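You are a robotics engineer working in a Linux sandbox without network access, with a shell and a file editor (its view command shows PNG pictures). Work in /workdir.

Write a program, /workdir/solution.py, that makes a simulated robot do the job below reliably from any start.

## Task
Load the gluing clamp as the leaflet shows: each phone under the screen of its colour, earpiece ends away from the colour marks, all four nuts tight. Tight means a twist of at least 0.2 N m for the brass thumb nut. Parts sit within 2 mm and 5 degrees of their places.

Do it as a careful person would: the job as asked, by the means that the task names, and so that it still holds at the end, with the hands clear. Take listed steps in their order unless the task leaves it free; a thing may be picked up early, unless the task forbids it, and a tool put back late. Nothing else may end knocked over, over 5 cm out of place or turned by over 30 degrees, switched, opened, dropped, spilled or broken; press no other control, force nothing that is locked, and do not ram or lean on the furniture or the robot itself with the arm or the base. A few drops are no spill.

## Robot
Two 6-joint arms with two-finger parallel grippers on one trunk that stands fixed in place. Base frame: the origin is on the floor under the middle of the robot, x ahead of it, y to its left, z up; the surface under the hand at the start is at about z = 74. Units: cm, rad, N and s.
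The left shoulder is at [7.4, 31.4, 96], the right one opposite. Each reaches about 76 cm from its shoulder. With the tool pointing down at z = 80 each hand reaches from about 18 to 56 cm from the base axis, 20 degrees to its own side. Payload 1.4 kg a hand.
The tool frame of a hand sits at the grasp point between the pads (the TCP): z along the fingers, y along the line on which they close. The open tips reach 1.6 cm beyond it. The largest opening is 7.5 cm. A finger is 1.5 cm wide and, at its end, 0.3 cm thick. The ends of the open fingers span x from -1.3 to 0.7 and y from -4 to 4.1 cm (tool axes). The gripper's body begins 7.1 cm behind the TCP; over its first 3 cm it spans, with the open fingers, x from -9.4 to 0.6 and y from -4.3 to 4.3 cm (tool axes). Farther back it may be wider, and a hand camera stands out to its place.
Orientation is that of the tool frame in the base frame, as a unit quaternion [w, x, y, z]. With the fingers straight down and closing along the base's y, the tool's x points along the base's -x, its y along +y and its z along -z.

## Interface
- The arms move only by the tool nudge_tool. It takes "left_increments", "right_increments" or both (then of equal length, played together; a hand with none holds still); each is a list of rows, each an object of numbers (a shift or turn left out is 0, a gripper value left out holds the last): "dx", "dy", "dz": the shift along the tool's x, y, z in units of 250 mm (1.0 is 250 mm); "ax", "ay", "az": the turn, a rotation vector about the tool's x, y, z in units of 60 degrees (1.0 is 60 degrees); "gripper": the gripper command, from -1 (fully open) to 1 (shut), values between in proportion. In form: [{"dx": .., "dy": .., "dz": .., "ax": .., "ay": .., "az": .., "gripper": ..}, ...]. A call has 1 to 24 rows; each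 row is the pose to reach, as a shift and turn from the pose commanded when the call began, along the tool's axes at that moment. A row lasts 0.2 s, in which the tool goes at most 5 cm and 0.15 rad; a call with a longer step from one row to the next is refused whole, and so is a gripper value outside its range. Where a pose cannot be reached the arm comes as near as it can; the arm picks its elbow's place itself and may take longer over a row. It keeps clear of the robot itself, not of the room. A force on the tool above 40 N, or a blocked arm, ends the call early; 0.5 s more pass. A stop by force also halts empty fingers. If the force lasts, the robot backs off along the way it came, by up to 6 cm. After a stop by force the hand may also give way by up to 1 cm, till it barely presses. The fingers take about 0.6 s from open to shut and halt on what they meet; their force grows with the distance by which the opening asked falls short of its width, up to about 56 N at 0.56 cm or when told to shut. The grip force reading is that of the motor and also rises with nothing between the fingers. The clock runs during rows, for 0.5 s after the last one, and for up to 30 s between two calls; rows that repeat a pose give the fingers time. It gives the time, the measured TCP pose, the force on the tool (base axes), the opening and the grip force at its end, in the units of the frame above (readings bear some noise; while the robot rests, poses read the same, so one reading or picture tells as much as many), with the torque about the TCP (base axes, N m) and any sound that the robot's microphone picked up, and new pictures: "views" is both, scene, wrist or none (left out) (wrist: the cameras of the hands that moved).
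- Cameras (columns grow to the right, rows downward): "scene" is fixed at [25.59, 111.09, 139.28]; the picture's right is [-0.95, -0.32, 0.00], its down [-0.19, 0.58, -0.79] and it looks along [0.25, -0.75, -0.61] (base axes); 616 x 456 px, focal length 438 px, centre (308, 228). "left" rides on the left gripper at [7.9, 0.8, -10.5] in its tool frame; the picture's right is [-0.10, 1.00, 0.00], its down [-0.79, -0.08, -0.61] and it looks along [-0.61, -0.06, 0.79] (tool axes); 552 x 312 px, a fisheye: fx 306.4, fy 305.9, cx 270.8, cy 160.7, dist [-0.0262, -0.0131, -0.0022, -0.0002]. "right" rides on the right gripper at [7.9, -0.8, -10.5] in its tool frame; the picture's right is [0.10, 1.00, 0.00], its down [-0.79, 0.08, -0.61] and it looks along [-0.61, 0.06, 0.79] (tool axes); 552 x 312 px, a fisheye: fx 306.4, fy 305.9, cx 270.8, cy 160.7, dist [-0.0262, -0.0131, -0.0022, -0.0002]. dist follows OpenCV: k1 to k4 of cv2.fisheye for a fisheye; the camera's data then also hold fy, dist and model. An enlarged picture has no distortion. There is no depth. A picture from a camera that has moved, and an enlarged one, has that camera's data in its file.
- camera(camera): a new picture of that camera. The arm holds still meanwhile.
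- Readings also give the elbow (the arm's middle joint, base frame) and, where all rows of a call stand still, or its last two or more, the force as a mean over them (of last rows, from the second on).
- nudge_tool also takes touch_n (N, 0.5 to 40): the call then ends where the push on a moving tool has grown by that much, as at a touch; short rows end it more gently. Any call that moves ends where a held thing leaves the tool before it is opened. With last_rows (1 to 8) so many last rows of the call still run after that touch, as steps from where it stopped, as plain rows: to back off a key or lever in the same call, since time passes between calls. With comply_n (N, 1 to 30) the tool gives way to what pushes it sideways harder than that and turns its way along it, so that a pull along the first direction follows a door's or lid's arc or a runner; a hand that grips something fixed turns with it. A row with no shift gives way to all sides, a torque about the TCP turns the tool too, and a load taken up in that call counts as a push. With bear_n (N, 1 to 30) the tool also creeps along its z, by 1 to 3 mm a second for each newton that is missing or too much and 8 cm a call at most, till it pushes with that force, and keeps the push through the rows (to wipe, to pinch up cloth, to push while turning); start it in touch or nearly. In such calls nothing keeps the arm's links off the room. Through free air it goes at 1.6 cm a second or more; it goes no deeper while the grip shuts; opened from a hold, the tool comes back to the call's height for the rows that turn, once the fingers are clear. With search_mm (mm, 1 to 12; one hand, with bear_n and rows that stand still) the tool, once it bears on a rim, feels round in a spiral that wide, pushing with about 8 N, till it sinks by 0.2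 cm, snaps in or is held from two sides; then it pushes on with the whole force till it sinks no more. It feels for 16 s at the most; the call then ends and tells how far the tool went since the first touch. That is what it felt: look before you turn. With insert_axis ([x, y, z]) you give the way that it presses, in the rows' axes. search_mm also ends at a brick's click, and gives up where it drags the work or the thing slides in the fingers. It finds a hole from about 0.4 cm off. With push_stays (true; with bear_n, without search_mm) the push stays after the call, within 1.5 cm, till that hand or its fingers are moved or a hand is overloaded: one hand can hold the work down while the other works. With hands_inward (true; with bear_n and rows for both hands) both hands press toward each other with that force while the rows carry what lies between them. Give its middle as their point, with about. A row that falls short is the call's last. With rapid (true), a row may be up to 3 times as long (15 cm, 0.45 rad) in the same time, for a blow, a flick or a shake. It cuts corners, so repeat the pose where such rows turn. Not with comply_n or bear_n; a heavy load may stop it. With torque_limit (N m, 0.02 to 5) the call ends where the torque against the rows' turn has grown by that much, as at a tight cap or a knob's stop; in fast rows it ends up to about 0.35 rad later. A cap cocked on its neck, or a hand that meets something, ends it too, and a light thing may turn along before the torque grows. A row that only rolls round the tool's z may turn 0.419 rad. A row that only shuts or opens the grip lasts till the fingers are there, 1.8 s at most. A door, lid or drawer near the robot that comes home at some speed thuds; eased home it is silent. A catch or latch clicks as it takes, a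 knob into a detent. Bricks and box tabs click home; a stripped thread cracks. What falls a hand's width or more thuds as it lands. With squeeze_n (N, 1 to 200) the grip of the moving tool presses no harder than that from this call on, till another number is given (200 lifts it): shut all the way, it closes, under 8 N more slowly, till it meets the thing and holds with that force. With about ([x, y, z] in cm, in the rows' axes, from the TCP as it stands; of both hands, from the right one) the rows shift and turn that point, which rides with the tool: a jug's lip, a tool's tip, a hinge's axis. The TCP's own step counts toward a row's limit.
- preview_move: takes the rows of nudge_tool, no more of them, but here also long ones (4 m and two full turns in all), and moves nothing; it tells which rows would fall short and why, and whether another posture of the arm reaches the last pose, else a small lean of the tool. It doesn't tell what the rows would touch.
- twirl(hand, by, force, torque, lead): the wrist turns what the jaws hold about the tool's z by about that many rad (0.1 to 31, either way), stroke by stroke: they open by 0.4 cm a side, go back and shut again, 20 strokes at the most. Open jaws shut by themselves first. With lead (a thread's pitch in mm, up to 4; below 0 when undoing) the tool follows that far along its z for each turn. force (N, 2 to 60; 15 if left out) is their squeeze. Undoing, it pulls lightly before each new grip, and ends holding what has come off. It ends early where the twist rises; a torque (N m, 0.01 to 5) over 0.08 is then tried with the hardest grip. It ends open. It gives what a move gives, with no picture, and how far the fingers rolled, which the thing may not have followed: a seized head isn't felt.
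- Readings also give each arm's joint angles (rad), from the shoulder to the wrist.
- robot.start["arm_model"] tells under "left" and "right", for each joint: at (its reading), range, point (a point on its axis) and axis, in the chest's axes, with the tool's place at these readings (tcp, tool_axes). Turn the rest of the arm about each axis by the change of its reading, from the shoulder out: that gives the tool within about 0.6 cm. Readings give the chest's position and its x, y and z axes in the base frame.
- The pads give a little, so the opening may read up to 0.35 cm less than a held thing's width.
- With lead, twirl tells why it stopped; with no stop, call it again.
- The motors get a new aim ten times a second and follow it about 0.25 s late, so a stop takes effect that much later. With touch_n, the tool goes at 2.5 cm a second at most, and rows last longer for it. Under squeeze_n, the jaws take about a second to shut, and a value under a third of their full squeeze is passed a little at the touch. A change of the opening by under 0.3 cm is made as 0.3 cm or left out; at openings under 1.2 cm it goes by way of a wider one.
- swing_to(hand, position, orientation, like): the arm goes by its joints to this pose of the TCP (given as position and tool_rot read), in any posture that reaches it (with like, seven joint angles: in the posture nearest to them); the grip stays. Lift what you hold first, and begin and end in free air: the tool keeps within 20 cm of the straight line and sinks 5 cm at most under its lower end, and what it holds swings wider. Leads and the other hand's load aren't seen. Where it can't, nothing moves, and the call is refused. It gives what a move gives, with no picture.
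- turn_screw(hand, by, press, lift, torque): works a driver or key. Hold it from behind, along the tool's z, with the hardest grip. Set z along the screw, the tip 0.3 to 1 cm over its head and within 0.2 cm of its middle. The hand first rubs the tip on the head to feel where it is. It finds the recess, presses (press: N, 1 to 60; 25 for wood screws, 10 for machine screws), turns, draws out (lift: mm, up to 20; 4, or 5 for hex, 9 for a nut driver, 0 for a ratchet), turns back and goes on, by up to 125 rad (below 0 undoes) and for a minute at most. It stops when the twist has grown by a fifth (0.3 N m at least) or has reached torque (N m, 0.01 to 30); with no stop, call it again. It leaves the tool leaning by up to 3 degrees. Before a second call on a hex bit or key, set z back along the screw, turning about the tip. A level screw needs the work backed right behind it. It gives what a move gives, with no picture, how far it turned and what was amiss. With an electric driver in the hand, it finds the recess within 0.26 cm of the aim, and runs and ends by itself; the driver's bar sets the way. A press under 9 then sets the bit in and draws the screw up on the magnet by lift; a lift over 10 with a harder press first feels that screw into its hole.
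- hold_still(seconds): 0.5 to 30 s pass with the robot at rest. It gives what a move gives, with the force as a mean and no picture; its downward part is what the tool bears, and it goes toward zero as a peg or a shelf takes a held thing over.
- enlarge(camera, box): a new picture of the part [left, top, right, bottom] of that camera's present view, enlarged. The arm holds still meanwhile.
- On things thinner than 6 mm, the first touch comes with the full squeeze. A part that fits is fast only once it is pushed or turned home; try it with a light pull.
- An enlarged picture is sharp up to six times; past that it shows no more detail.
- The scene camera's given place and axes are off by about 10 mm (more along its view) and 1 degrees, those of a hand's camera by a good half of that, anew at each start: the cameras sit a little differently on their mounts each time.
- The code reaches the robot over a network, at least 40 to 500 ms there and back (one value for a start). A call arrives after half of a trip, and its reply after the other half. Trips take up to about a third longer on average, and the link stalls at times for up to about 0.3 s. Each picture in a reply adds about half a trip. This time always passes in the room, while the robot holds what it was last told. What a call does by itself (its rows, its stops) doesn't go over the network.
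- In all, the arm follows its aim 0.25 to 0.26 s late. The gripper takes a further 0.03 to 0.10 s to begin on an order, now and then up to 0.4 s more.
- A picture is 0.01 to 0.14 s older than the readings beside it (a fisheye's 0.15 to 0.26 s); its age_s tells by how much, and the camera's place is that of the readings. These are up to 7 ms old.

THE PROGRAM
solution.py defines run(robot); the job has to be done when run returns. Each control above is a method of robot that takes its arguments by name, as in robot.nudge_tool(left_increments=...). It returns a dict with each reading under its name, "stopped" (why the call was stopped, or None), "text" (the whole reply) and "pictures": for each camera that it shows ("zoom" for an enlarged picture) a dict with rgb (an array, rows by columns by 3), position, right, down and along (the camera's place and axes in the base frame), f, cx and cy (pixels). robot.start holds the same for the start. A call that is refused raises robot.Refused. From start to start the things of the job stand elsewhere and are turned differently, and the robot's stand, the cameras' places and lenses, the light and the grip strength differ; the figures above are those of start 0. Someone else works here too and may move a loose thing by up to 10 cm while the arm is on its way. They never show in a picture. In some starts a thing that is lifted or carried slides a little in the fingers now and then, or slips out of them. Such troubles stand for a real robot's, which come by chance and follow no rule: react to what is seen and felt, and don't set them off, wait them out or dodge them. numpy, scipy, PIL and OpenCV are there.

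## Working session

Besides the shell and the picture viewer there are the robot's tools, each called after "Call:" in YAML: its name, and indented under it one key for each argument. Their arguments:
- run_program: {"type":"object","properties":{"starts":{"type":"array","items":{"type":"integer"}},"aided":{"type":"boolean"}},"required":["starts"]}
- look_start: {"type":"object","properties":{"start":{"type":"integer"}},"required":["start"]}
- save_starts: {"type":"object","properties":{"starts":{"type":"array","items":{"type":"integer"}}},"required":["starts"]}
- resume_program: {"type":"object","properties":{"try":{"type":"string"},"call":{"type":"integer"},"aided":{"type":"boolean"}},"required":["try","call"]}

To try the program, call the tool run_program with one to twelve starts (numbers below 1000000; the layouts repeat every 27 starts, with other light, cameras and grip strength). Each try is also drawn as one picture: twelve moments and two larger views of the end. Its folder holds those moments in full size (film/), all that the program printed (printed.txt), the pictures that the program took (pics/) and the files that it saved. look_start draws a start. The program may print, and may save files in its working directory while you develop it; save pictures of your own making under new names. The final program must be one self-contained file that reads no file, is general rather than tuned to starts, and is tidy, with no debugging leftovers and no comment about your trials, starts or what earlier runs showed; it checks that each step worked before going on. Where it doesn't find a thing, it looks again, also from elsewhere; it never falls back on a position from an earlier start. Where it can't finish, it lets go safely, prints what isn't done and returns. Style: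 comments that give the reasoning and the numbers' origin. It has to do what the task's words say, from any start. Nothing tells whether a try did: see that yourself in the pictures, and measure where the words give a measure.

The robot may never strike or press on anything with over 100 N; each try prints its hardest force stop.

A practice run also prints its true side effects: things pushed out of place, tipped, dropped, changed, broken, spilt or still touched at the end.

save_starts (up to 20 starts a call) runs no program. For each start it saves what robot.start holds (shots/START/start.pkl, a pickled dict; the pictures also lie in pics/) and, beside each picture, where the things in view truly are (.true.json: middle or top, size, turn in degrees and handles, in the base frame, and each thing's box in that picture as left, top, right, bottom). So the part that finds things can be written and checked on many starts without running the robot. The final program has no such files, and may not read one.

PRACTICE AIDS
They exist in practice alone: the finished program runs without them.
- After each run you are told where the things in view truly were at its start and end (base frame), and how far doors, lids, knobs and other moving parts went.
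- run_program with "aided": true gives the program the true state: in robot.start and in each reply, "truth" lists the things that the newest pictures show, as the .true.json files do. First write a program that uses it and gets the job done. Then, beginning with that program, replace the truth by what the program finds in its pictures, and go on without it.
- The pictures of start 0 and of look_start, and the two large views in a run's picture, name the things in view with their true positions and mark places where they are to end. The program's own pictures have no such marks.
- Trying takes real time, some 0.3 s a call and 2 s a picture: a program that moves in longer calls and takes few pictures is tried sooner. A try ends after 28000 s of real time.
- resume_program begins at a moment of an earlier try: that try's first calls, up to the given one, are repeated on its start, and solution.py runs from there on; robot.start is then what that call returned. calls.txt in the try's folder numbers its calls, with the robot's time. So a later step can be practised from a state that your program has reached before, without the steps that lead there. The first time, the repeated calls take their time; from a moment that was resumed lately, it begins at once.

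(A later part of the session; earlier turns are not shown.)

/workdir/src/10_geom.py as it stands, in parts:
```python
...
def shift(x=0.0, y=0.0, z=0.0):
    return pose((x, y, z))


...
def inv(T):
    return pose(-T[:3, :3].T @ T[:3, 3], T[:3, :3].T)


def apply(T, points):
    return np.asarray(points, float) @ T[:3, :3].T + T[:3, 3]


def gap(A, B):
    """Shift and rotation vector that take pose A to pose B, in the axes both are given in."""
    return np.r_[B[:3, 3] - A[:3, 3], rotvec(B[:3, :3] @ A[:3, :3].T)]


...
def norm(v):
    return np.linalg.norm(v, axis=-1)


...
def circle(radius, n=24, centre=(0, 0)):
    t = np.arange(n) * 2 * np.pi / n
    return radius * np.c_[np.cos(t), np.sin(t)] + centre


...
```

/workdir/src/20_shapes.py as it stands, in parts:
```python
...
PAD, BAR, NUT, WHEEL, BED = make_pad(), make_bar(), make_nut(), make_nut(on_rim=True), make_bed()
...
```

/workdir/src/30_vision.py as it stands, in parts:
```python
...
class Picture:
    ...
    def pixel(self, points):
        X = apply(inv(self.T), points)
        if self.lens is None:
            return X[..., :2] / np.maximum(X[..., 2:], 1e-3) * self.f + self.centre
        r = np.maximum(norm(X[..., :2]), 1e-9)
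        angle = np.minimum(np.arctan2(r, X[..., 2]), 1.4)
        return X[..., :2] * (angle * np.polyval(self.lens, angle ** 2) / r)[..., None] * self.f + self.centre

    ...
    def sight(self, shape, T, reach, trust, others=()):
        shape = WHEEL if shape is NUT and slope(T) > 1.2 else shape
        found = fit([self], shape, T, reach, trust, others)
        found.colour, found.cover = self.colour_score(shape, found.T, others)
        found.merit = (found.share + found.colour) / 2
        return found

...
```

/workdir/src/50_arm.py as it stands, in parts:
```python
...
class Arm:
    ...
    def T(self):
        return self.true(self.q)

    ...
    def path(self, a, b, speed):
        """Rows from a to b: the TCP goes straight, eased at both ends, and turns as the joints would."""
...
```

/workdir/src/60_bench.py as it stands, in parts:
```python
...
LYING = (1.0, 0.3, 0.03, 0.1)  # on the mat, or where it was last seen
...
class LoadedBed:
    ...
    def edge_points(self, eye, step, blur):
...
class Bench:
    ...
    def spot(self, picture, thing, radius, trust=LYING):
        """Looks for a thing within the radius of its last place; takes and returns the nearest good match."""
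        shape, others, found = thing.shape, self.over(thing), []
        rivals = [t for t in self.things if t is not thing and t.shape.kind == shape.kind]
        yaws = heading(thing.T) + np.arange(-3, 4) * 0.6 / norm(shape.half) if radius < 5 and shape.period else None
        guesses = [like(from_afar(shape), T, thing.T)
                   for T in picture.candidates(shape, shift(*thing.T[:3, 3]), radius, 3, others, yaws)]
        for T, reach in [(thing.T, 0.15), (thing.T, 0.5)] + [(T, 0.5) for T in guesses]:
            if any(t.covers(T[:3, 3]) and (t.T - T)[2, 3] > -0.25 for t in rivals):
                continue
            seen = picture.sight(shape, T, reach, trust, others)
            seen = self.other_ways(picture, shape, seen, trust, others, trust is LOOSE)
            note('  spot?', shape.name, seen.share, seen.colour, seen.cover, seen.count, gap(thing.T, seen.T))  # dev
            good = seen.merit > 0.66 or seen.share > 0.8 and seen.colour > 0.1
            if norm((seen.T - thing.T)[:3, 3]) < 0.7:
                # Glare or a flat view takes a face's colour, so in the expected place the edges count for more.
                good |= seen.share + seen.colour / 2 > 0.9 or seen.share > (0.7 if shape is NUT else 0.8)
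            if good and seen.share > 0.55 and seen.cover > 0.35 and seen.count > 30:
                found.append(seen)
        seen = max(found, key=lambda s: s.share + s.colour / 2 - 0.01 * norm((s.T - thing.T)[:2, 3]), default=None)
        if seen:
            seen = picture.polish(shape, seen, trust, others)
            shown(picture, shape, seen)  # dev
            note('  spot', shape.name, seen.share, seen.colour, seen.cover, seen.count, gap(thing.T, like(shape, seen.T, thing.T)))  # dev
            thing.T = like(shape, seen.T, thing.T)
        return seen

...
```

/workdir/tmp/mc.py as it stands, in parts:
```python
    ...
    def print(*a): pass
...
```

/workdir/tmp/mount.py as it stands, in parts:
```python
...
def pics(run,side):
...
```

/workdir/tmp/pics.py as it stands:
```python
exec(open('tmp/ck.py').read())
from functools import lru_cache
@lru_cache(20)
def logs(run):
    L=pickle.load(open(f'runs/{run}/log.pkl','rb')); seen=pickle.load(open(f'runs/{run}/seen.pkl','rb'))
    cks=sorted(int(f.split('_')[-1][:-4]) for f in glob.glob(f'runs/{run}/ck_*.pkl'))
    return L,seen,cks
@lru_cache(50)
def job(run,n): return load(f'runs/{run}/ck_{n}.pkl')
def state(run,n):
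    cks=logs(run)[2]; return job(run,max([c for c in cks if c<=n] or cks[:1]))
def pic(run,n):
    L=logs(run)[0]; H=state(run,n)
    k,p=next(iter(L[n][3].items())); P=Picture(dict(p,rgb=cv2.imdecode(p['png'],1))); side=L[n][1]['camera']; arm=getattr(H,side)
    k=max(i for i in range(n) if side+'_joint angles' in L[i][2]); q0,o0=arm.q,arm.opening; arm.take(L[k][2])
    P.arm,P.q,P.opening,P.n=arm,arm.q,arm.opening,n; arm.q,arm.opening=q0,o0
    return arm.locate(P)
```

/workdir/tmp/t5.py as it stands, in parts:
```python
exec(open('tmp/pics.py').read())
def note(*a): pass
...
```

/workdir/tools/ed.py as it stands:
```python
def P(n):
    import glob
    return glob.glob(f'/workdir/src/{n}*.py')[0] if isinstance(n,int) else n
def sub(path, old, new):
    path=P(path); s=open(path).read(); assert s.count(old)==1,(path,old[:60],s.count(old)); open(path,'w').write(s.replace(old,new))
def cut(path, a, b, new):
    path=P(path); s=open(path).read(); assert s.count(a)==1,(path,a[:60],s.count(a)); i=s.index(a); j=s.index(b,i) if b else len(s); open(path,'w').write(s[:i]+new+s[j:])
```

View /workdir/tmp/a.png

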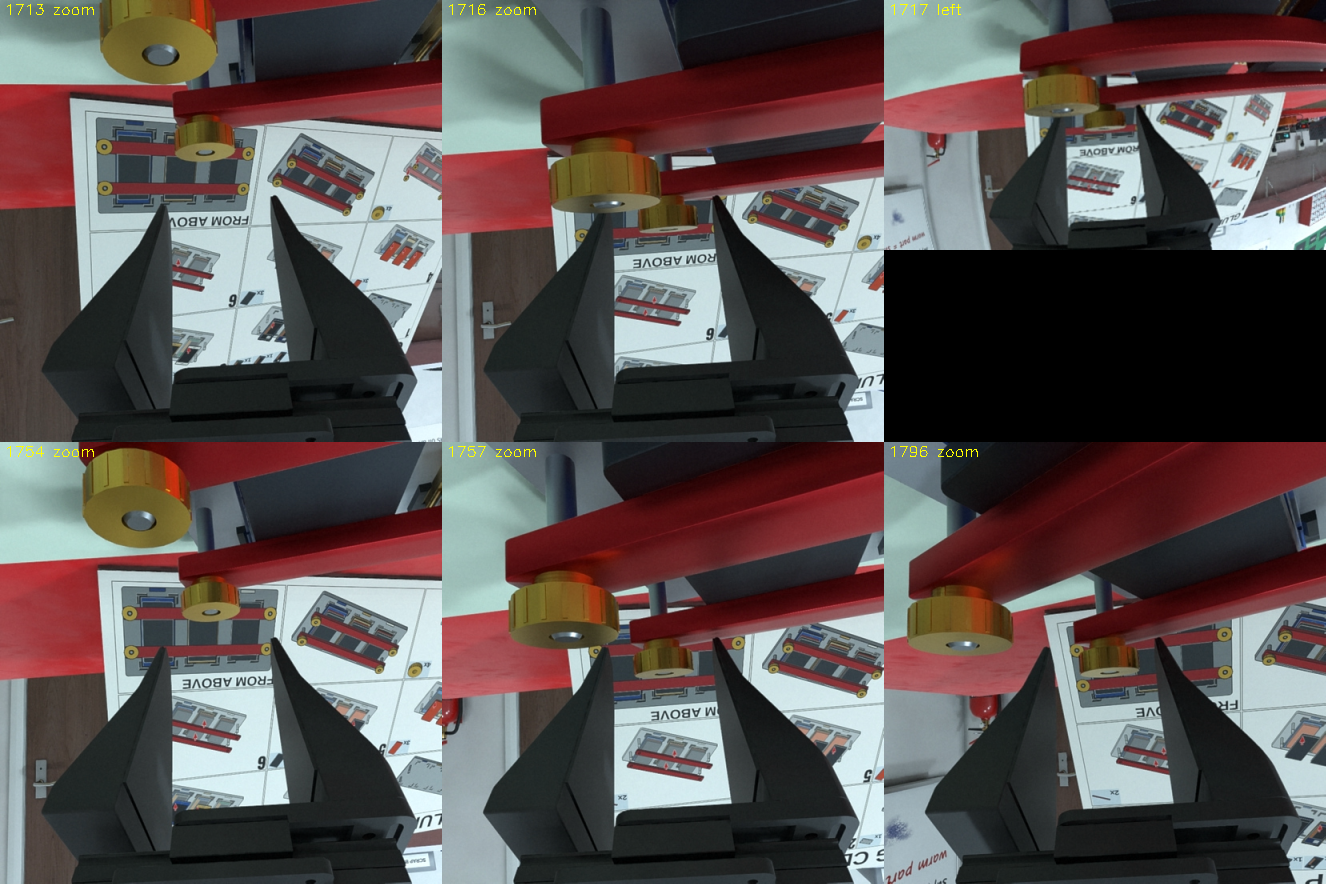

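```bash
cd /workdir; cat src/30_vision.py
```

```text
# ---------------------------------------------------------------- seeing

def luminance(c):
    return c @ np.array([0.3, 0.5, 0.2], np.float32)


# How much of a tint a colour has; an edge of that tint has more of it inside than outside.
TINTS = {
    'dark': lambda c: -luminance(c),
    'light': luminance,
    'black': lambda c: 0.5 * c.min(-1) - 1.5 * c.max(-1),
    'blue': lambda c: c[..., 2] - c[..., 0],
    'gold': lambda c: c[..., 0] - c[..., 2],
    'red': lambda c: c[..., 0] - 1.5 * c[..., 1],
    'orange': lambda c: np.minimum(c[..., 0] - c[..., 1], 3 * (c[..., 1] - c[..., 2])),
    'steel': lambda c: 2 * (c[..., 2] - c[..., 1]) + 0.5 * np.minimum(c[..., 1] - c[..., 0], 0),
}


def mat_colour(pictures):
    """The mat has the commonest of the bright, greenish colours; it serves as the white balance.

    A camera's cast mostly trades red for blue. The mat has about as much of each, the floor 40 % more red.
    """
    c = np.vstack([p.rgb[::3, ::3].reshape(-1, 3) for p in pictures]).astype(float) + 1
    r, g, b = np.log(c[c[:, 1] > 80].T)
    chroma, bins = np.c_[r - b, 2 * g - r - b], np.arange(-0.4, 0.5, 0.01)
    weights = ramp(r - b, 0.2, 0.05) * chroma[:, 1].clip(0, 0.25) ** 2
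    counts = cv2.GaussianBlur(np.histogram2d(*chroma.T, bins, weights=weights)[0], (0, 0), 2)
    peak = bins[list(np.unravel_index(counts.argmax(), counts.shape))] + 0.005
    return np.median(c[c[:, 1] > 80][norm(chroma - peak) < 0.05], axis=0)


def colour_classes(rgb, mat):
    """Soft memberships, 0 to 1, by hue, saturation and brightness beside the mat's."""
    balanced = (rgb * (np.array([0.89, 1.0, 0.89]) / mat)).astype(np.float32)
    hue, sat, value = cv2.split(cv2.cvtColor(balanced, cv2.COLOR_RGB2HSV))

    def hues(low, high, soft=5):
        return ramp(np.abs(wrap(hue - (low + high) / 2, 360)), (high - low + soft) / 2, (high - low - soft) / 2)
    lit = ramp(value, 0.12, 0.22)
    # Blur thins a phone's rim, but leaves it a cast of over 0.11 where it is gold or blue.
    cast = (balanced[..., 2] - balanced[..., 0]) / (balanced[..., 2] + balanced[..., 0] + 0.02)
    glare = np.maximum(ramp(value, 1.35, 1.5), ramp(rgb[..., :2].min(2), 238, 250))
    return {
        'warm': ramp(cast, -0.04, -0.1),
        'cool': ramp(cast, 0.05, 0.11),
        'black': ramp(value, 0.52, 0.34) * ramp(sat * value, 0.24, 0.14),
        'dim': ramp(value / cv2.blur(value, (21, 21)).clip(0.05), 0.9, 0.65),
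        'mat': ramp(balanced[..., 1] / balanced[..., ::2].mean(2).clip(0.01), 1.04, 1.09) * ramp(sat, 0.45, 0.3) * lit,
        'red': hues(-25, 5) * ramp(sat, 0.2, 0.35) * lit,
        'orange': hues(6, 25) * ramp(sat, 0.4, 0.55) * lit,
        'gold': hues(21, 60) * ramp(sat, 0.22, 0.38) * lit,
        'blue': hues(195, 245) * ramp(sat, 0.35, 0.5) * lit,
        'brass': np.maximum(hues(30, 72) * ramp(sat, 0.25, 0.4) * lit, glare),
    }


class Sighting:
    """A fitted pose with its covariance, and the share and number of edge points that agree."""

    def __init__(self, T, spread, share=0.0, count=0):
        self.T, self.spread, self.share, self.count = T, spread, share, count
        self.colour = self.cover = self.merit = 0.0


class Picture:
    """A hand camera's picture. T is the camera's pose; `hand` lists (solid, pose) in the way."""

    def __init__(self, data, T=np.eye(4), mat=None, hand=()):
        self.rgb, self.T, self.mat, self.hand = np.asarray(data['rgb']), T, mat, list(hand)
        self.f = np.array([data['f'], data.get('fy') or data['f']], float)
        self.centre = np.array([data['cx'], data['cy']], float)
        self.lens = np.r_[data['dist'][::-1], 1] if data.get('model') == 'fisheye' else None
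        self.smooth = cv2.GaussianBlur(self.rgb.astype(np.float32), (0, 0), 0.7)

    def pixel(self, points):
        X = apply(inv(self.T), points)
        if self.lens is None:
            return X[..., :2] / np.maximum(X[..., 2:], 1e-3) * self.f + self.centre
        r = np.maximum(norm(X[..., :2]), 1e-9)
        angle = np.minimum(np.arctan2(r, X[..., 2]), 1.4)
        return X[..., :2] * (angle * np.polyval(self.lens, angle ** 2) / r)[..., None] * self.f + self.centre

    def ray(self, pixels):
        d = (pixels - self.centre) / self.f
        if self.lens is not None:
            angle = r = np.maximum(norm(d), 1e-9)
            for _ in range(10):
                angle = r / np.polyval(self.lens, angle ** 2)
            d = d * (np.tan(angle) / r)[..., None]
        return unit(np.c_[d, np.ones(len(d))]) @ self.T[:3, :3].T

    def ground(self, pixel, z):
        eye, ray = self.T[:3, 3], self.ray(np.array([pixel], float))[0]
        return eye + ray * (z - eye[2]) / min(ray[2], -0.3)

    def colours(self, pixels):
        """Pixel i covers i to i + 1 in the cameras' data, hence the half."""
        at = (pixels - 0.5).astype(np.float32)
        return cv2.remap(self.smooth, at[..., 0], at[..., 1], cv2.INTER_CUBIC, borderMode=cv2.BORDER_REPLICATE)

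    def shows(self, points, others=()):
        pixels = self.pixel(points)
        seen = (pixels > 3).all(1) & (pixels < np.array(self.rgb.shape[1::-1]) - 4).all(1)
        for bodies, margin in ((self.hand, 0.15), (others, 0.06)):
            for solid, T in bodies:
                back = inv(T)
                seen[seen] = ~solid.hides(apply(back, self.T[:3, 3]), apply(back, points[seen]), margin, 0.99)
        return seen

    def edges(self, shape, T, reach, others):
        """For each model edge point, the sight line to the best edge within `reach` rad across it."""
        eye = self.T[:3, 3]
        distance = norm(T[:3, 3] - eye)
        step = np.clip(min(6 * distance / self.f[0], 0.1 * shape.half[0]), 0.08, 0.3)
        blur = distance * max(3 / self.f[0], 1.5 * reach)
        points, along, out, tint = shape.edge_points(apply(inv(T), eye), step, blur)
        seen = self.shows(apply(T, points), others)
        if seen.sum() < 8:
            return None
        points, along, out, tint = points[seen], along[seen], out[seen], tint[seen]
        X, d = apply(T, points), along @ T[:3, :3].T
        across = unit(np.cross(X - eye, d))
        across *= np.sign((across * (out @ T[:3, :3].T)).sum(1))[:, None]
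        at = self.pixel(X)
        tangent = unit(self.pixel(X + 1e-3 * d) - at)
        normal = tangent[:, ::-1] * (-1, 1)
        gain = ((self.pixel(X + 1e-4 * norm(X - eye)[:, None] * across) - at) * normal).sum(1) / 1e-4
        normal *= np.sign(gain)[:, None]
        width = np.clip(reach * np.median(np.abs(gain)), 2, 45)
        offsets = np.arange(-int(width) - 3, int(width) + 4.0)
        profile = np.mean([self.colours((at + s * tangent)[:, None] + offsets[:, None] * normal[:, None])
                           for s in (-1.2, 0, 1.2)], axis=0)
        change = norm(profile[:, 2:] - profile[:, :-2])
        contrast = change.copy()
        for name in set(tint) - {'any'}:
            amount = TINTS[name](profile[tint == name])
            contrast[tint == name] = amount[:, :-2] - amount[:, 2:]
        contrast, middle, offsets = contrast[:, 1:-1], change[:, 1:-1], offsets[2:-2]
        # An edge is a peak of colour change with the right sense, above the grain of 4 grey levels.
        peak = (middle >= change[:, :-2]) & (middle > change[:, 2:]) & (contrast > np.maximum(4, 0.2 * middle))
        merit = peak * np.sqrt(np.abs(contrast)) * np.exp(-0.5 * (offsets / width) ** 2)
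        i, j = np.arange(len(at)), merit.argmax(1)
        a, b, c = change[i, j], change[i, j + 1], change[i, j + 2]
        offset = offsets[j] + np.clip(0.5 * (a - c) / np.minimum(a - 2 * b + c, -1e-6), -0.5, 0.5)
        weight = (merit[i, j] > 0) * np.clip(contrast[i, j] / 15, 0, 1)
        return points, along, self.ray(at + offset[:, None] * normal), np.abs(gain), weight

    def colour_score(self, shape, T, others):
        """Agreement of the patches with their colour classes, -1 to 1, and the share of them in view."""
        total, weights, cover = 0.0, 1e-9, []
        for colour, weight, points in shape.patches:
            points = apply(T, points)
            seen = self.shows(points, others)
            cover.append(seen.mean())
            if seen.any() and colour != 'dim':
                member = colour_classes(self.colours(self.pixel(points[seen])[None]), self.mat)[colour]
                total += weight * seen.mean() * (2 * member.mean() - 1)
                weights += abs(weight) * seen.mean()
        return total / weights, np.mean(cover)

    def right_way_round(self, shape, T, others):
        """Above 0 where a screen's slot and button are at the ends where the pose has them, below 0 if swapped."""
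        a, b = shape.half
        u, v = np.meshgrid(np.linspace(0.78 * a, 0.98 * a, 20), np.linspace(-0.6 * b, 0.6 * b, 45))
        slot = np.hypot(u - 0.886 * a, (np.abs(v) - 0.24 * b).clip(0))
        ring = np.hypot(u - 0.879 * a, v) - 0.15 * b
        score = 0.0
        for end in (-1, 1):
            points = apply(T, np.stack([end * u, v, 0 * u], -1))
            if self.shows(points.reshape(-1, 3), others).all():
                colours = self.colours(self.pixel(points))
                # The edges across the screen drop out with the median along them.
                ink = norm(colours - np.median(colours, axis=0)).astype(np.float32)
                fits = [cv2.matchTemplate(ink, np.exp(-(d[2:-2, 2:-2] / 0.12) ** 2).astype(np.float32),
                                          cv2.TM_CCOEFF_NORMED).max() for d in (slot, ring)]
                score += end * (fits[0] - fits[1])
        return score

    def sight(self, shape, T, reach, trust, others=()):
        shape = WHEEL if shape is NUT and slope(T) > 1.2 else shape
        found = fit([self], shape, T, reach, trust, others)
        found.colour, found.cover = self.colour_score(shape, found.T, others)
        found.merit = (found.share + found.colour) / 2
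        return found

    def polish(self, shape, seen, trust, others=()):
        """Parallel edges let a fit catch on the wrong ones, so a poor one is tried again from round about."""
        along = unit((seen.T - self.T)[:3, 3])
        for d in (0.4 * along, 0.25 * unit(np.cross(along, UP)), 0.2 * UP):
            for sense in (1, -1) if seen.share < 0.82 else ():
                other = self.sight(shape, shift(*sense * d) @ seen.T, 0.2, trust, others)
                seen = other if other.share > seen.share + 0.03 else seen
        return seen

    def candidates(self, shape, plane, radius, most, others=(), yaws=None):
        """Poses in a plane where the shape's colour patches match best, best first."""
        cell, size = 0.3, norm(shape.half) + 1.7
        k, n = int(size / cell) + 1, int((radius + size) / cell) + 1
        axis = np.arange(-n, n + 1) * cell
        points = apply(plane, np.stack(np.meshgrid(axis, axis, 0), -1).reshape(-1, 3))
        seen = self.shows(points, others).reshape(len(axis), -1)
        classes = colour_classes(self.colours(self.pixel(points).reshape(len(axis), -1, 2)), self.mat)
        maps = {colour: ((2 * classes[colour] - 1) * seen).astype(np.float32) for colour, _, _ in shape.patches}
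        if yaws is None:
            # Steps that move the far corner by about 0.6 cm.
            yaws = np.linspace(0, shape.period, int(shape.period * size / 0.7) + 1, endpoint=False)
        scores = np.zeros((len(yaws), 2 * (n - k) + 1, 2 * (n - k) + 1), np.float32)
        for score, yaw in zip(scores, yaws):
            kernels = {colour: np.zeros((2 * k + 1, 2 * k + 1), np.float32) for colour in maps}
            for colour, weight, spots in shape.patches:
                column, row = (np.round(apply(turn(z=yaw), spots)[:, :2] / cell).astype(int) + k).T
                np.add.at(kernels[colour], (row, column), weight / len(spots))
            for colour in maps:
                score += cv2.matchTemplate(maps[colour], kernels[colour], cv2.TM_CCORR)
        best, which = scores.max(0) / sum(abs(w) for _, w, _ in shape.patches), scores.argmax(0)
        found = []
        while len(found) < most and best.max() > 0.3:
            row, column = map(int, np.unravel_index(best.argmax(), best.shape))
            found.append(plane @ flat(axis[column + k], axis[row + k], 0, yaws[which[row, column]]))
            cv2.circle(best, (column, row), int(min(2.5, 1.6 * shape.half.min()) / cell), -1, -1)
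        return found


def fit(pictures, shape, T, reach, trust, others=()):
    """Moves the pose T till the shape's edges lie on those in the pictures.

    `reach` is how far off they may be at first, in cm. `trust` is the guess's spread: sideways and
    in height in cm, in slope and in heading in rad.
    """
    guess, prior = T, np.diag(np.repeat(trust, (2, 1, 2, 1)) ** -2.0)
    angle = reach / norm(T[:3, 3] - pictures[0].T[:3, 3])
    while True:
        found = [(p, p.edges(shape, T, angle, others)) for p in pictures]
        found = [(np.tile(p.T[:3, 3], (len(e[0]), 1)), *e) for p, e in found if e]
        if not found:
            return Sighting(guess, np.linalg.inv(prior))
        eye, points, along, rays, gain, weight = map(np.concatenate, zip(*found))
        for i in range(6):
            X = apply(T, points)
            normal = unit(np.cross(rays, along @ T[:3, :3].T)) * (gain / norm(X - eye))[:, None]
            error = (normal * (X - eye)).sum(1)
            J = np.c_[normal, np.cross(X - T[:3, 3], normal)]
            # Points that disagree lose their say as the limit, in pixels, shrinks.
            limit = np.maximum(0.6 * 0.7 ** i * angle * gain, 0.6)
            w = weight / (1 + (error / limit) ** 2) ** 2 / (2 * limit) ** 2
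            spread = np.linalg.inv(J.T @ (J * w[:, None]) + prior)
            T = moved(T, -spread @ (J.T @ (w * error) + prior @ gap(guess, T)))
        if angle < 0.005:
            good = (weight > 0) & (np.abs(error) < np.maximum(1.0, 0.025 * gain / norm(X - eye)))
            return Sighting(T, spread, good.mean(), good.sum())
        angle /= 2
```

```bash
cd /workdir; cat src/20_shapes.py
```

```text
# ---------------------------------------------------------------- the parts

class Shape:
    """What a thing looks like. Its origin is the middle of its top face, u runs along it, w up."""

    def __init__(self, name, half, thick, period=2 * np.pi):
        self.name, self.half, self.thick, self.period = name, np.array(half), thick, period
        self.kind = name.split()[-1]
        # Height of the top face over the table as laid out: the mat is 0.4 thick, a screen's stand 0.85.
        self.top = thick + (1.25 if self.kind == 'screen' else 0.4)
        self.solids, self.lines, self.patches = [], [], []
        a, b = half
        skin = circle(a, 16) if period == 0 else np.vstack([frame(a - 0.1, b - 0.1, 0.2, 0.5), grid(-a, a, -b, b, 1.0)])
        self.skin = np.c_[skin, np.zeros(len(skin))]

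    def solid(self, vertices, tint=None, room=np.inf):
        """`room` is how far an edge is from the next one that it could be taken for."""
        self.solids.append(Solid(vertices, tint, room))

    def line(self, a, b, outward, tint, room=np.inf):
        """A printed edge, with more of the tint on its inner side."""
        self.lines.append((np.array(a, float), np.array(b, float), np.array(outward, float), tint, room))

    def rectangle(self, u0, u1, v0, v1, tint, room=np.inf, trim=0.1, w=0.02):
        for u, out in ((u0, -1), (u1, 1)):
            self.line((u, v0 + trim, w), (u, v1 - trim, w), (out, 0, 0), tint, room)
        for v, out in ((v0, -1), (v1, 1)):
            self.line((u0 + trim, v, w), (u1 - trim, v, w), (0, out, 0), tint, room)

    def ring(self, centre, radius, tint, room=np.inf, w=0.0):
        for d in circle(1, 12):
            middle, side = np.r_[centre + radius * d, w], 0.24 * radius * np.array([-d[1], d[0], 0])
            self.line(middle - side, middle + side, (*d, 0), tint, room)

    def patch(self, colour, weight, points, plane=np.eye(4)):
        """Points that show the colour class, or with a weight below 0 do not."""
        self.patches.append((colour, weight, apply(plane, np.c_[points, np.zeros(len(points))])))

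    def edge_points(self, eye, step, blur):
        """Points along the edges that the eye sees, with direction, outward direction and tint."""
        edges = [(*line[:4], -1) for line in self.lines if line[4] > blur]
        for i, solid in enumerate(self.solids):
            if solid.tint and solid.room > blur:
                edges += [(*edge, solid.tint, i) for edge in zip(*solid.outline(eye))]
        if self.kind in ('pad', 'platen', 'nut') and blur < 0.2:
            edges += [(*edge, 'any', 0) for edge in zip(*self.solids[0].creases(eye))]
        a, b, out, tint, owner = map(np.array, zip(*edges))
        count = np.floor(norm(b - a) / step + 0.7).astype(int)
        e = np.repeat(np.arange(len(a)), count)
        t = (np.arange(len(e)) - np.repeat(np.cumsum(count) - count, count) + 0.5) / count[e]
        points, keep = a[e] + t[:, None] * (b - a)[e], np.ones(len(e), bool)
        # An outline in front of another solid of the same thing has no contrast, so it goes too.
        far = np.where(owner[e] < 0, 0.985, 9.0)
        for i, solid in enumerate(self.solids):
            keep &= ~solid.hides(eye, points, 0.02, far) | (owner[e] == i)
        e = e[keep]
        return points[keep], unit(b - a)[e], out[e], tint[e]


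# All sizes below are in cm and were measured in enlarged pictures of the parts.
COLOURS = ('white', 'gold', 'blue')
PHONE_HALF = {'white': (5.8, 2.8), 'gold': (6.2, 2.95), 'blue': (6.6, 3.1)}
NEST_V = {'white': 8.4, 'gold': 0.0, 'blue': -8.4}
STUD_U, STUD_V, STUD_TOP = 3.6, 13.3, 5.1
FACE = 0.35  # tool x of the fingers' side that faces the camera; the tip ends 1.3 behind it
TIP = np.array([0.15, 0, 1.8])  # the point between the fingers that meets a table first, in the tool frame
ON_RIM = turn(y=np.pi / 2) @ shift(z=0.45)  # a nut that stands on its rim, in a level frame at the rim's middle
RIM_TINT = {'white': 'light', 'gold': 'gold', 'blue': 'blue'}


def own_colour(shape, colour, points, weight):
    for other, cast in (('gold', 'warm'), ('blue', 'cool')):
        shape.patch(cast, weight if other == colour else -0.6 * weight, points)


def make_phone(colour):
    """u points to the earpiece end, which has the large board with the white chip."""
    a, b = PHONE_HALF[colour]
    shape = Shape(colour + ' phone', (a, b), 0.62)
    shape.solid(prism(rounded(a, b), -0.62, 0), RIM_TINT[colour], 0.25)
    lip = [(0, 0), (0.15, 0), (0.08, 0.22), (0, 0.22)]
    for su, sv in CORNERS:
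        shape.solid([(su * (a - d), sv * (b - s), z) for d, z in lip for s in (0, 1.73)], RIM_TINT[colour], 0.12)
        shape.solid([(su * (a - s), sv * (b - d), z) for d, z in lip for s in (0, 1.73)], RIM_TINT[colour], 0.12)
    # The print scales with the phone: battery, flex strip, large board, small board and chip.
    battery, strip, large, small, chip = np.array([
        (-0.694, 0.387, -0.370, 0.773), (-0.755, 0.425, -0.701, -0.479), (0.464, 0.869, -0.775, 0.774),
        (-0.888, -0.760, -0.739, 0.738), (0.539, 0.795, 0.087, 0.669)]) * (a, a, b, b)
    for box, tint in ((battery, 'dark'), (strip, 'gold'), (large, 'dark'), (small, 'dark'), (chip, 'light')):
        shape.rectangle(*box, tint)
    for inset, tint in ((0.242, 'dark'), (0.436, 'light')):
        shape.rectangle(inset - a, a - inset, inset - b, b - inset, tint, 0.19, 0.2)
    shape.patch('black', 1.0, grid(*battery, 0.3))
    shape.patch('black', -0.4, grid(*chip, 0.3))
    shape.patch('black', -0.3, grid(*strip, 0.3))
    shape.patch('black', -0.3, frame(a + 0.2, b + 0.2, 0.5, 0.3))
    shape.patch('gold', 1.0, grid(*strip, 0.3))
    shape.patch('gold', -1.0, grid(*battery, 0.3))
    own_colour(shape, colour, frame(a - 0.2, b - 0.2, 0.16, 0.3), 0.8)
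    return shape


def make_screen(colour):
    """u points to the earpiece slot; the other end has the round button."""
    a, b = np.array(PHONE_HALF[colour]) - 0.2
    shape = Shape(colour + ' screen', (a, b), 0.3)
    shape.solid(prism(rounded(a, b), -0.3, 0), 'any', 0.27)
    display = (-0.7445 * a, 0.778 * a, -0.899 * b, 0.899 * b)
    # The display lacks the bezel's colour; mere darkness would also fit the blue bezel's outer edge.
    shape.rectangle(*display, {'white': 'dark', 'gold': 'blue', 'blue': 'gold'}[colour])
    shape.rectangle(0.873 * a, 0.899 * a, -0.24 * b, 0.24 * b, 'dark', 0.3, 0.03)
    shape.ring((-0.879 * a, 0), 0.165 * b, 'any', 0.3, 0.02)
    bezel = np.vstack([grid(s * 0.8 * a, s * 0.98 * a, -0.95 * b, 0.95 * b, 0.3) for s in (-1, 1)])
    shape.patch('black', 1.0, grid(*display, 0.3))
    shape.patch('black', -0.7, bezel)
    shape.patch('black', -0.3, frame(a, b, 0.5, 0.3))
    own_colour(shape, colour, bezel, 0.7)
    shape.patch('mat', -0.5, bezel)
    return shape


def make_slab(name, a, b, thick, corner, colour, tint):
    shape = Shape(name, (a, b), thick, np.pi)
    shape.solid(prism(rounded(a, b, corner), -thick, 0), tint)
    shape.patch(colour, 0.5, grid(-a, a, -b, b, 0.3))
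    shape.patch(colour, 0.5, frame(a - 0.8, b - 0.8, 0.6, 0.3))
    shape.patch(colour, -1.0, frame(a + 0.3, b + 0.3, 0.7, 0.3))
    return shape


def make_pad(width=5.2):
    """In a grip the foam narrows, along its whole length, to the fingers' opening."""
    return make_slab('pad', 5.6, width / 2, 0.8, 0.4, 'orange', 'orange')


def make_bar():
    """It is 2.2 wide, but its rounded edges make it look 0.03 narrower."""
    shape = make_slab('bar', 14.5, 1.085, 1.0, 0.25, 'red', 'red')
    for end in (-1, 1):
        shape.ring((end * STUD_V, 0), 0.475, 'any', 0.4)
        shape.line((end * 14.5, -0.8, 0.02), (end * 14.5, 0.8, 0.02), (end, 0, 0), 'any')
        shape.patch('red', -0.3, grid(end * 14.9, end * 15.9, -1.1, 1.1, 0.3))
        shape.patch('red', 0.3, grid(end * 11.5, end * 14.3, -0.9, 0.9, 0.3))
    return shape


def make_nut(on_rim=False):
    """The knurled rim is on top and hides the hub, unless the nut has fallen and stands like a wheel."""
    shape = Shape('nut', (1.3, 1.3), 1.4, 0)
    shape.solid(prism(circle(1.3), -0.9, 0), 'any')
    shape.solid(prism(circle(0.8), -1.4, -0.9), 'any' if on_rim else None)
    shape.ring((0, 0), 0.42, 'any', 0.4)
    inside, plane = np.vstack([circle(r) for r in (0.65, 0.9, 1.15)]), np.eye(4)
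    if on_rim:
        inside, plane = np.vstack([grid(-0.3, 0.3, -1.1, 1.1, 0.2), grid(-0.9, -0.5, -0.6, 0.6, 0.15)]), inv(ON_RIM)
    shape.patch('brass', 1.0, inside, plane)
    shape.patch('brass', -1.0, np.vstack([circle(r) for r in (2.0, 2.3)]), plane)
    return shape


def make_bed():
    """u points away from the colour marks."""
    shape = Shape('bed', (8.25, 14.5), 1.4)
    shape.rectangle(-8.25, 8.25, -14.5, 14.5, 'steel', 0.6, 0.8, 0)
    stop = [(0, 0), (0.5, 0), (0.5, 0.4), (0.15, 0.4), (0, 0.25)]
    stops, around = [], []
    for colour, v in NEST_V.items():
        a, b = np.array(PHONE_HALF[colour]) + 0.04
        for su, sv in CORNERS:
            shape.solid([(su * (a + d), v + sv * (b + s), z) for d, z in stop for s in (-1.3, 0.5)], 'dark')
            shape.solid([(su * (a + s), v + sv * (b + d), z) for d, z in stop for s in (-1.3, 0)], 'dark')
            stops += [(su * (a + 0.25), v + sv * (b - s)) for s in (-0.25, 0.2, 0.6, 1.0)]
            stops += [(su * (a - s), v + sv * (b + 0.25)) for s in (0.2, 0.6, 1.0)]
            around += [(su * (a + 0.3), v + sv * (b - 2.0)), (su * (a - 2.1), v + sv * (b + 0.7))]
        shape.rectangle(-8.1, -7.5, v - 1.4, v + 1.4, RIM_TINT[colour], trim=0.05, w=0)
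        if colour != 'white':
            shape.patch(colour, 0.3, grid(-8.0, -7.6, v - 1.2, v + 1.2, 0.3))
            shape.patch(colour, -0.3, grid(7.6, 8.0, v - 1.2, v + 1.2, 0.3))
    for su, sv in CORNERS:
        centre = (su * STUD_U, sv * STUD_V)
        shape.solid(prism(circle(0.4, 24, centre), 0, STUD_TOP - 0.24)
                    + [(*p, STUD_TOP) for p in circle(0.23, 24, centre)], 'any')
        shape.skin = np.vstack([shape.skin] + [(*p, w) for p in circle(0.4, 8, centre) for w in (1, 2, 3, 4, STUD_TOP)])
    shape.skin = np.vstack([shape.skin, np.c_[stops, np.full(len(stops), 0.4)]])
    shape.patch('dim', 1.0, stops)
    shape.patch('dim', -1.0, around)
    shape.patch('mat', -0.4, frame(7.0, 12.8, 1.0, 0.5))
    shape.patch('mat', 0.4, grid(-10.5, -9.0, -14, 14, 0.5))
    return shape


def make_fingers(opening):
    """Both fingers in the tool frame: bodies that hide and collide, and the outline of the tips."""
    shape = Shape('fingers', (0, 0), 0)
    for side in (-1, 1):
        def at(x, y, z):
            return np.array((FACE + x, side * (opening / 2 + y), z))
        near, outer, far = at(0, 0, 1.6), at(0, 0.283, 1.6), at(-1.29, -0.02, 1.45)
        for a, b, out in ((near, outer, (0, 0, 1)), (near, far, (0, -side, 0)),
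                          (far, at(-3.9, 0.11, -1.5), (0, -side, 0)), (outer, at(0, 0.6, -0.2), (0, side, 0))):
            shape.line(a + 0.08 * (b - a), b - 0.08 * (b - a), out, 'dark')
    return shape


@lru_cache(64)
def finger_bodies(opening):
    tip = [(0, 0, 1.6), (0, 0.3, 1.6), (-1.3, 0, 1.5), (-1.3, 0.3, 1.5)]
    neck = [(0, 0, -0.5), (0, 0.7, -0.5), (-3.1, 0, -0.5), (-3.1, 0.5, -0.5)]
    root = [(0, 0, -7), (0, 3.3, -7), (-8.7, 0, -7), (-8.7, 1.5, -7)]
    bodies = [Solid([(FACE + x, side * (opening / 2 + y), z) for x, y, z in part])
              for side in (-1, 1) for part in (tip + neck, neck + root)]
    return bodies + [Solid(prism([(x, y) for x in (0.6, -9.4) for y in (-4.6, 4.6)], -12, -6.3))]


def fingertips(opening):
    return [TIP + (x, side * (opening / 2 + 0.1), 0) for x in (0, -1.1) for side in (-1, 1)]


# The camera is a cube of 2.3 cm on a strut; 0.4 cm is added for its mount's play.
CAMERA_BODY = Solid([(x, y, z) for x, z in ((8.9, -9.3), (10.8, -11.7), (8.4, -13.6), (0, -13.6), (0, -11.5))
                     for y in (-2.4, 2.4)])
PHONE = {colour: make_phone(colour) for colour in COLOURS}
SCREEN = {colour: make_screen(colour) for colour in COLOURS}
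PLATEN = make_slab('platen', 5.7, 2.75, 0.8, 0.27, 'black', 'black')
PAD, BAR, NUT, WHEEL, BED = make_pad(), make_bar(), make_nut(), make_nut(on_rim=True), make_bed()
STAND = Shape('stand', (4.35, 2.05), 0.85)  # 0.35 larger all round, as its place is known only from its screen's
COUNT = {**dict.fromkeys([*PHONE.values(), *SCREEN.values()], 1), PAD: 3, PLATEN: 3, BAR: 2, NUT: 4}
```

```bash
cd /workdir; cat tmp/ck.py; cat > tmp/t1.py <<'E'
exec(open('tmp/pics.py').read())
run='029_start93'
L,seen,cks=logs(run)
ims=[]
for n,m in ((1716,1713),(1757,1754),(1796,1793),(1827,1824),(1854,1852)):
    try:
        P=pic(run,n); 
        s=[s for s in seen if s[0] in range(m-1,m+2) and s[1]=='nut'][-1]
        Q=pic(run,s[0]); T=Q.T@s[2]
    except Exception as e: print(n,e); continue
    eye=P.T[:3,3]; d=eye-T[:3,3]
    print(n,'elev',np.degrees(np.arctan2(d[2],norm(d[:2]))))
    im=P.rgb.copy()
    for reach in (0.15,0.5):
        f=P.sight(NUT,T,reach,LYING); print('  ',reach,f.share,f.count,f.colour,gap(T,f.T))
    f=P.sight(NUT,T,0.5,(0.5,0.3,0.005,0.05)); print('  lv',f.share,f.count,f.colour,gap(T,f.T))
    c=P.pixel(T[:3,3]).astype(int); k=5
    im=cv2.resize(im[c[1]-50:c[1]+50,c[0]-60:c[0]+60],None,fx=k,fy=k,interpolation=cv2.INTER_CUBIC)
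    for TT,col in ((T,(0,255,0)),(f.T,(0,255,255))):
        pts=NUT.edge_points(apply(inv(TT),eye),0.1,0.1)[0]
        for p in (P.pixel(apply(TT,pts))-(c[0]-60,c[1]-50))*k: cv2.circle(im,tuple(map(int,p)),2,col,-1)
    ims.append(im)
cv2.imwrite('tmp/a.png',np.hstack(ims[:3])[...,::-1])
E
timeout 300 python3 tmp/t1.py
```

```text
exec(open('dev/common.py').read())
exec(open('dev/wrap.py').read())
def note(*a): print(*[('%.2f' % x if isinstance(x, (float, np.floating)) else x) for x in a])
def shown(*a): pass
def load(path):
    H=Job.__new__(Job); n,H.__dict__=Unpk(open(path,'rb')).load()
    H.stands=[s if isinstance(s,Thing) else Thing(STAND,lifted(s,-.3)) for s in H.stands]
    for t in H.things: t.__dict__.setdefault('doubts',0)
    if H.bed and 'anchor' not in H.__dict__: H.anchor=flat(*H.bed.T[:2,3],H.level+BED.top,heading(H.bed.T))
    return H
MOST=3
1716 elev 6.107404079380121
   0.15 0.4140625 53 0.5739061570283055 [-0.48 -0.10  0.08  0.02  0.00  0.01]
   0.5 0.3875968992248062 50 0.5715655344593231 [-0.51 -0.11  0.08  0.02  0.01  0.02]
  lv 0.375 48 0.5962711828686744 [-0.30 -0.08  0.06  0.00 -0.00  0.00]
1757 elev 9.481441025550112
   0.15 0.31007751937984496 40 0.4272492900697927 [-0.73 -0.01  0.12  0.00 -0.01 -0.01]
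   0.5 0.3178294573643411 41 0.5096189662098889 [-0.61  0.18  0.09 -0.00 -0.01  0.01]
  lv 0.296875 38 0.5152002131448381 [-0.15  0.18  0.01  0.00 -0.00  0.00]
1796 elev 9.68144717925541
   0.15 0.359375 46 0.38965728988220283 [-0.06 -0.02  0.01  0.00 -0.01  0.00]
   0.5 0.37209302325581395 48 0.3511104820286224 [ 0.22 -0.17 -0.06 -0.00 -0.02  0.04]
  lv 0.3359375 43 0.3687417701725448 [ 0.10 -0.13 -0.03 -0.00 -0.00  0.00]
1827 elev 5.804291219986997
   0.15 0.4166666666666667 45 0.4927554389953488 [-0.38  0.20  0.10  0.02  0.01  0.01]
   0.5 0.3904761904761905 41 0.3265604240516301 [-0.66  0.48  0.19 -0.01  0.00  0.00]
  lv 0.4166666666666667 55 0.3355540501875568 [ 0.05  0.23  0.12 -0.00 -0.00  0.00]
1854 
```

View /workdir/tmp/a.png

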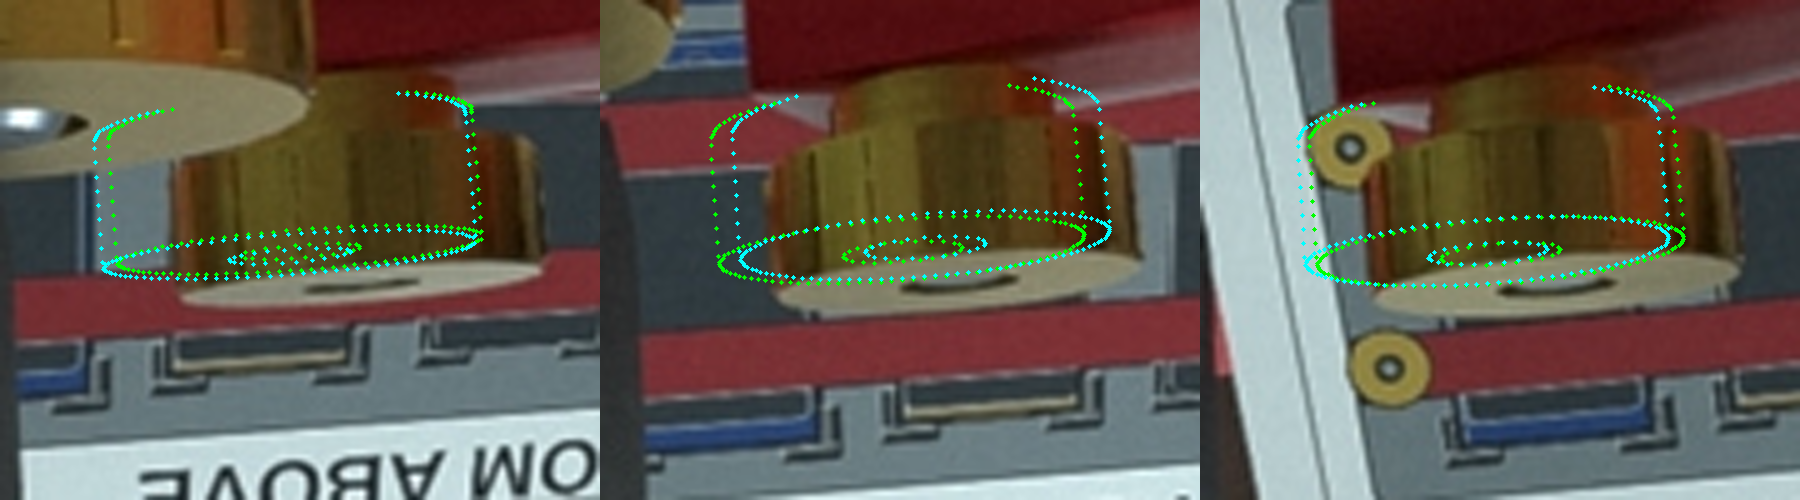

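```bash
cd /workdir; cat dev/common.py | head -20; python3 - <<'E'
import sys; sys.path.insert(0,'tools')
from ed import *
sub(60,"""        for T, reach in [(thing.T, 0.15), (thing.T, 0.5)] + [(T, 0.5) for T in guesses]:
""","""        if shape is NUT and (picture.T - thing.T)[2, 3] < 4.5:
            # Seen edge on, a nut's knurl catches a fit that starts 0.4 cm off.
            guesses += [shift(*picture.T[:3, :2] @ d) @ thing.T for d in circle(0.45, 6)]
        for T, reach in [(thing.T, 0.15), (thing.T, 0.5)] + [(T, 0.5) for T in guesses]:
""")
E
cat > tmp/t1.py <<'E'
exec(open('tmp/pics.py').read())
run='029_start93'
L,seen,cks=logs(run)
ims=[]
for n,m in ((1716,1713),(1757,1754),(1796,1793),(1827,1824)):
    P=pic(run,n); H=state(run,n)
    s=[s for s in seen if s[0] in range(m-1,m+2) and s[1]=='nut'][-1]
    Q=pic(run,s[0]); T=Q.T@s[2]
    nut=min((t for t in H.things if t.shape is NUT),key=lambda t:norm((t.T-T)[:3,3])); nut.T=T
    t=time.time(); print(n, H.spot(P,nut,1.5), time.time()-t)
E
timeout 300 python3 tmp/t1.py
```

```text
import pickle,time,json,glob,sys
for f in sorted(glob.glob('/workdir/src/[1-9]*.py')): exec(compile(open(f).read(),f,'exec'))
np.set_printoptions(suppress=True,precision=3,linewidth=200)
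def q2T(p,q): return pose(p,Rotation.from_quat([*q[1:],q[0]]).as_matrix())
def camT(d): return pose(d['position'],Rotation.from_matrix(np.array([d['right'],d['down'],d['along']],float).T).as_matrix())
def overlay(pic,items,scale=2,others=()):
    im=cv2.resize(pic.rgb,None,fx=scale,fy=scale,interpolation=cv2.INTER_CUBIC)
    for shape,T,*lab in items:
        e=pic.edges(shape,T,.004,others)
        if e is None: continue
        P,al,rays,g,w=e; uv=pic.pixel(apply(T,P)); q=pic.pixel(pic.T[:3,3]+rays*10)
        for a,b,ww in zip(uv,q,w):
            cv2.circle(im,tuple(int(v) for v in (a*scale-.5)*16),12,(0,255,0) if ww>0 and norm(a-b)<1.2 else (255,0,255),-1,cv2.LINE_AA,4)
        if lab: cv2.putText(im,lab[0],tuple(int(v) for v in pic.pixel(T[:3,3])*scale-[25,0]),0,.45,(255,255,0),1,cv2.LINE_AA)
    return im
def sheet(ims,cols,out='/workdir/tmp/a.png'):
    rows=[]
    for r in range(0,len(ims),cols):
        R=ims[r:r+cols]; h=max(i.shape[0] for i in R); rows.append(np.hstack([np.pad(i,((0,h-i.shape[0]),(0,0),(0,0))) for i in R]))
    w=max(r.shape[1] for r in rows); cv2.imwrite(out,np.vstack([np.pad(r,((0,0),(0,w-r.shape[1]),(0,0))) for r in rows])[...,::-1])
  spot? nut 0.48 0.56 0.79 34 [-0.13  0.01 -0.35  0.45  0.51 -0.01]
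  spot? nut 0.47 0.48 0.90 36 [-0.50 -0.10 -0.10 -0.01  0.51 -0.01]
  spot? nut 0.58 0.47 0.94 55 [ 0.40  0.39  0.06 -0.10  0.09  0.00]
  spot? nut 0.66 0.42 0.95 37 [-1.66  0.44  0.31 -0.03  0.12  0.00]
  spot? nut 0.58 0.47 0.94 55 [ 0.38  0.39  0.06 -0.10  0.09  0.00]
  spot? nut 0.97 -0.16 0.94 120 [ 0.04  0.40  0.27 -0.00 -0.01 -0.00]
  spot? nut 0.53 0.30 0.86 56 [-0.74 -0.11  0.04  0.03 -0.68 -0.01]
  spot? nut 0.47 0.49 0.89 36 [-0.53 -0.10 -0.11 -0.00  0.52  0.00]
  spot? nut 0.48 0.45 0.86 36 [-0.41 -0.12 -0.12  0.09  0.52  0.03]
  spot? nut 0.47 0.70 0.82 46 [ 0.39  0.18 -0.62  0.62 -0.52 -0.02]
  spot nut 0.97 -0.16 0.94 120 [ 0.04  0.40  0.27 -0.00 -0.01  0.00]
1716 <__main__.Sighting object at 0x7f7c5a01e050> 1.0577270984649658
  spot? nut 0.47 0.52 0.90 55 [-1.57  0.15 -0.24  0.55 -0.39 -0.31]
  spot? nut 0.41 0.49 0.97 42 [-0.36  0.10 -0.04 -0.37  0.39 -0.28]
  spot? nut 0.57 0.40 0.97 58 [ 0.42  0.46 -0.14 -0.32  0.40 -0.26]
  spot? nut 0.90 0.22 0.96 115 [ 0.22  0.37  0.23 -0.01 -0.00 -0.01]
  spot? nut 0.47 0.43 0.97 48 [ 0.90  0.52 -0.17  0.24  0.46 -0.34]
  spot? nut 0.89 0.22 0.96 114 [ 0.14  0.37  0.24 -0.01 -0.00 -0.00]
  spot? nut 0.47 0.48 0.98 57 [ 0.16  0.13  0.12  0.59 -0.52 -0.27]
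  spot? nut 0.50 0.25 0.86 46 [-0.34 -0.49 -0.10 -0.10  0.61 -0.31]
  spot? nut 0.53 0.36 0.92 68 [-0.47 -0.07 -0.61  0.83 -0.15 -0.19]
  spot? nut 0.52 0.44 0.97 53 [ 0.45  0.47 -0.23 -0.42  0.40 -0.28]
  spot nut 0.90 0.22 0.96 115 [ 0.22  0.37  0.23 -0.01 -0.00  0.00]
1757 <__main__.Sighting object at 0x7f7c5a01f4d0> 1.4849257469177246
  spot? nut 0.60 0.44 0.97 61 [ 1.00 -0.36 -0.40  0.02  0.68 -0.27]
  spot? nut 0.63 0.39 0.96 64 [ 1.01 -0.38 -0.34  0.03  0.62 -0.28]
  spot? nut 0.58 0.33 0.94 59 [-0.08  0.14 -0.14  0.01  0.61 -0.28]
  spot? nut 0.53 0.38 0.98 54 [-0.74  0.45 -0.00 -0.04  0.59 -0.30]
  spot? nut 0.58 0.39 0.96 38 [-0.75  0.43  0.22  0.02  0.15 -0.32]
  spot? nut 0.60 0.41 0.96 43 [-0.89  0.45  0.16  0.08  0.13 -0.32]
  spot? nut 0.58 0.31 0.96 61 [-0.65  0.39  0.26  0.04  0.09 -0.32]
  spot? nut 0.54 0.31 0.90 55 [ 0.79 -0.71 -0.43 -0.03  0.47 -0.31]
  spot? nut 0.48 0.46 0.96 62 [ 0.84 -0.34 -0.27 -0.00  0.01  0.01]
  spot? nut 0.58 0.44 0.97 59 [ 0.96 -0.34 -0.39  0.02  0.68 -0.27]
1796 None 1.3410680294036865
  spot? nut 0.51 0.49 0.99 62 [-0.72  0.33 -0.12  0.19 -0.65 -0.34]
  spot? nut 0.58 0.39 0.98 42 [-1.12  0.69  0.24 -0.03  0.10 -0.34]
  spot? nut 0.58 0.42 0.97 59 [-0.80  0.44 -0.03 -0.05  0.45 -0.32]
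  spot? nut 0.55 0.53 0.97 58 [-1.44  0.73  0.19  0.03  0.00  0.01]
  spot? nut 0.50 0.42 1.00 51 [-1.49  0.83  0.08  0.04  0.48 -0.29]
  spot? nut 0.87 -0.19 0.95 115 [-0.02  0.05  0.29 -0.00 -0.00 -0.00]
  spot? nut 0.89 -0.20 0.94 118 [-0.02  0.06  0.29 -0.00 -0.00  0.00]
  spot? nut 0.58 0.42 0.97 59 [-0.82  0.44 -0.02 -0.05  0.44 -0.32]
  spot? nut 0.56 0.32 0.98 40 [-0.72  0.22 -0.64  0.05  0.17 -0.33]
  spot? nut 0.55 0.41 0.95 64 [ 0.19  0.24 -0.09 -0.24 -0.38 -0.34]
  spot nut 0.89 -0.20 0.94 118 [-0.02  0.06  0.29 -0.00 -0.00  0.00]
1827 <__main__.Sighting object at 0x7f7c5a0284d0> 1.231292963027954
```

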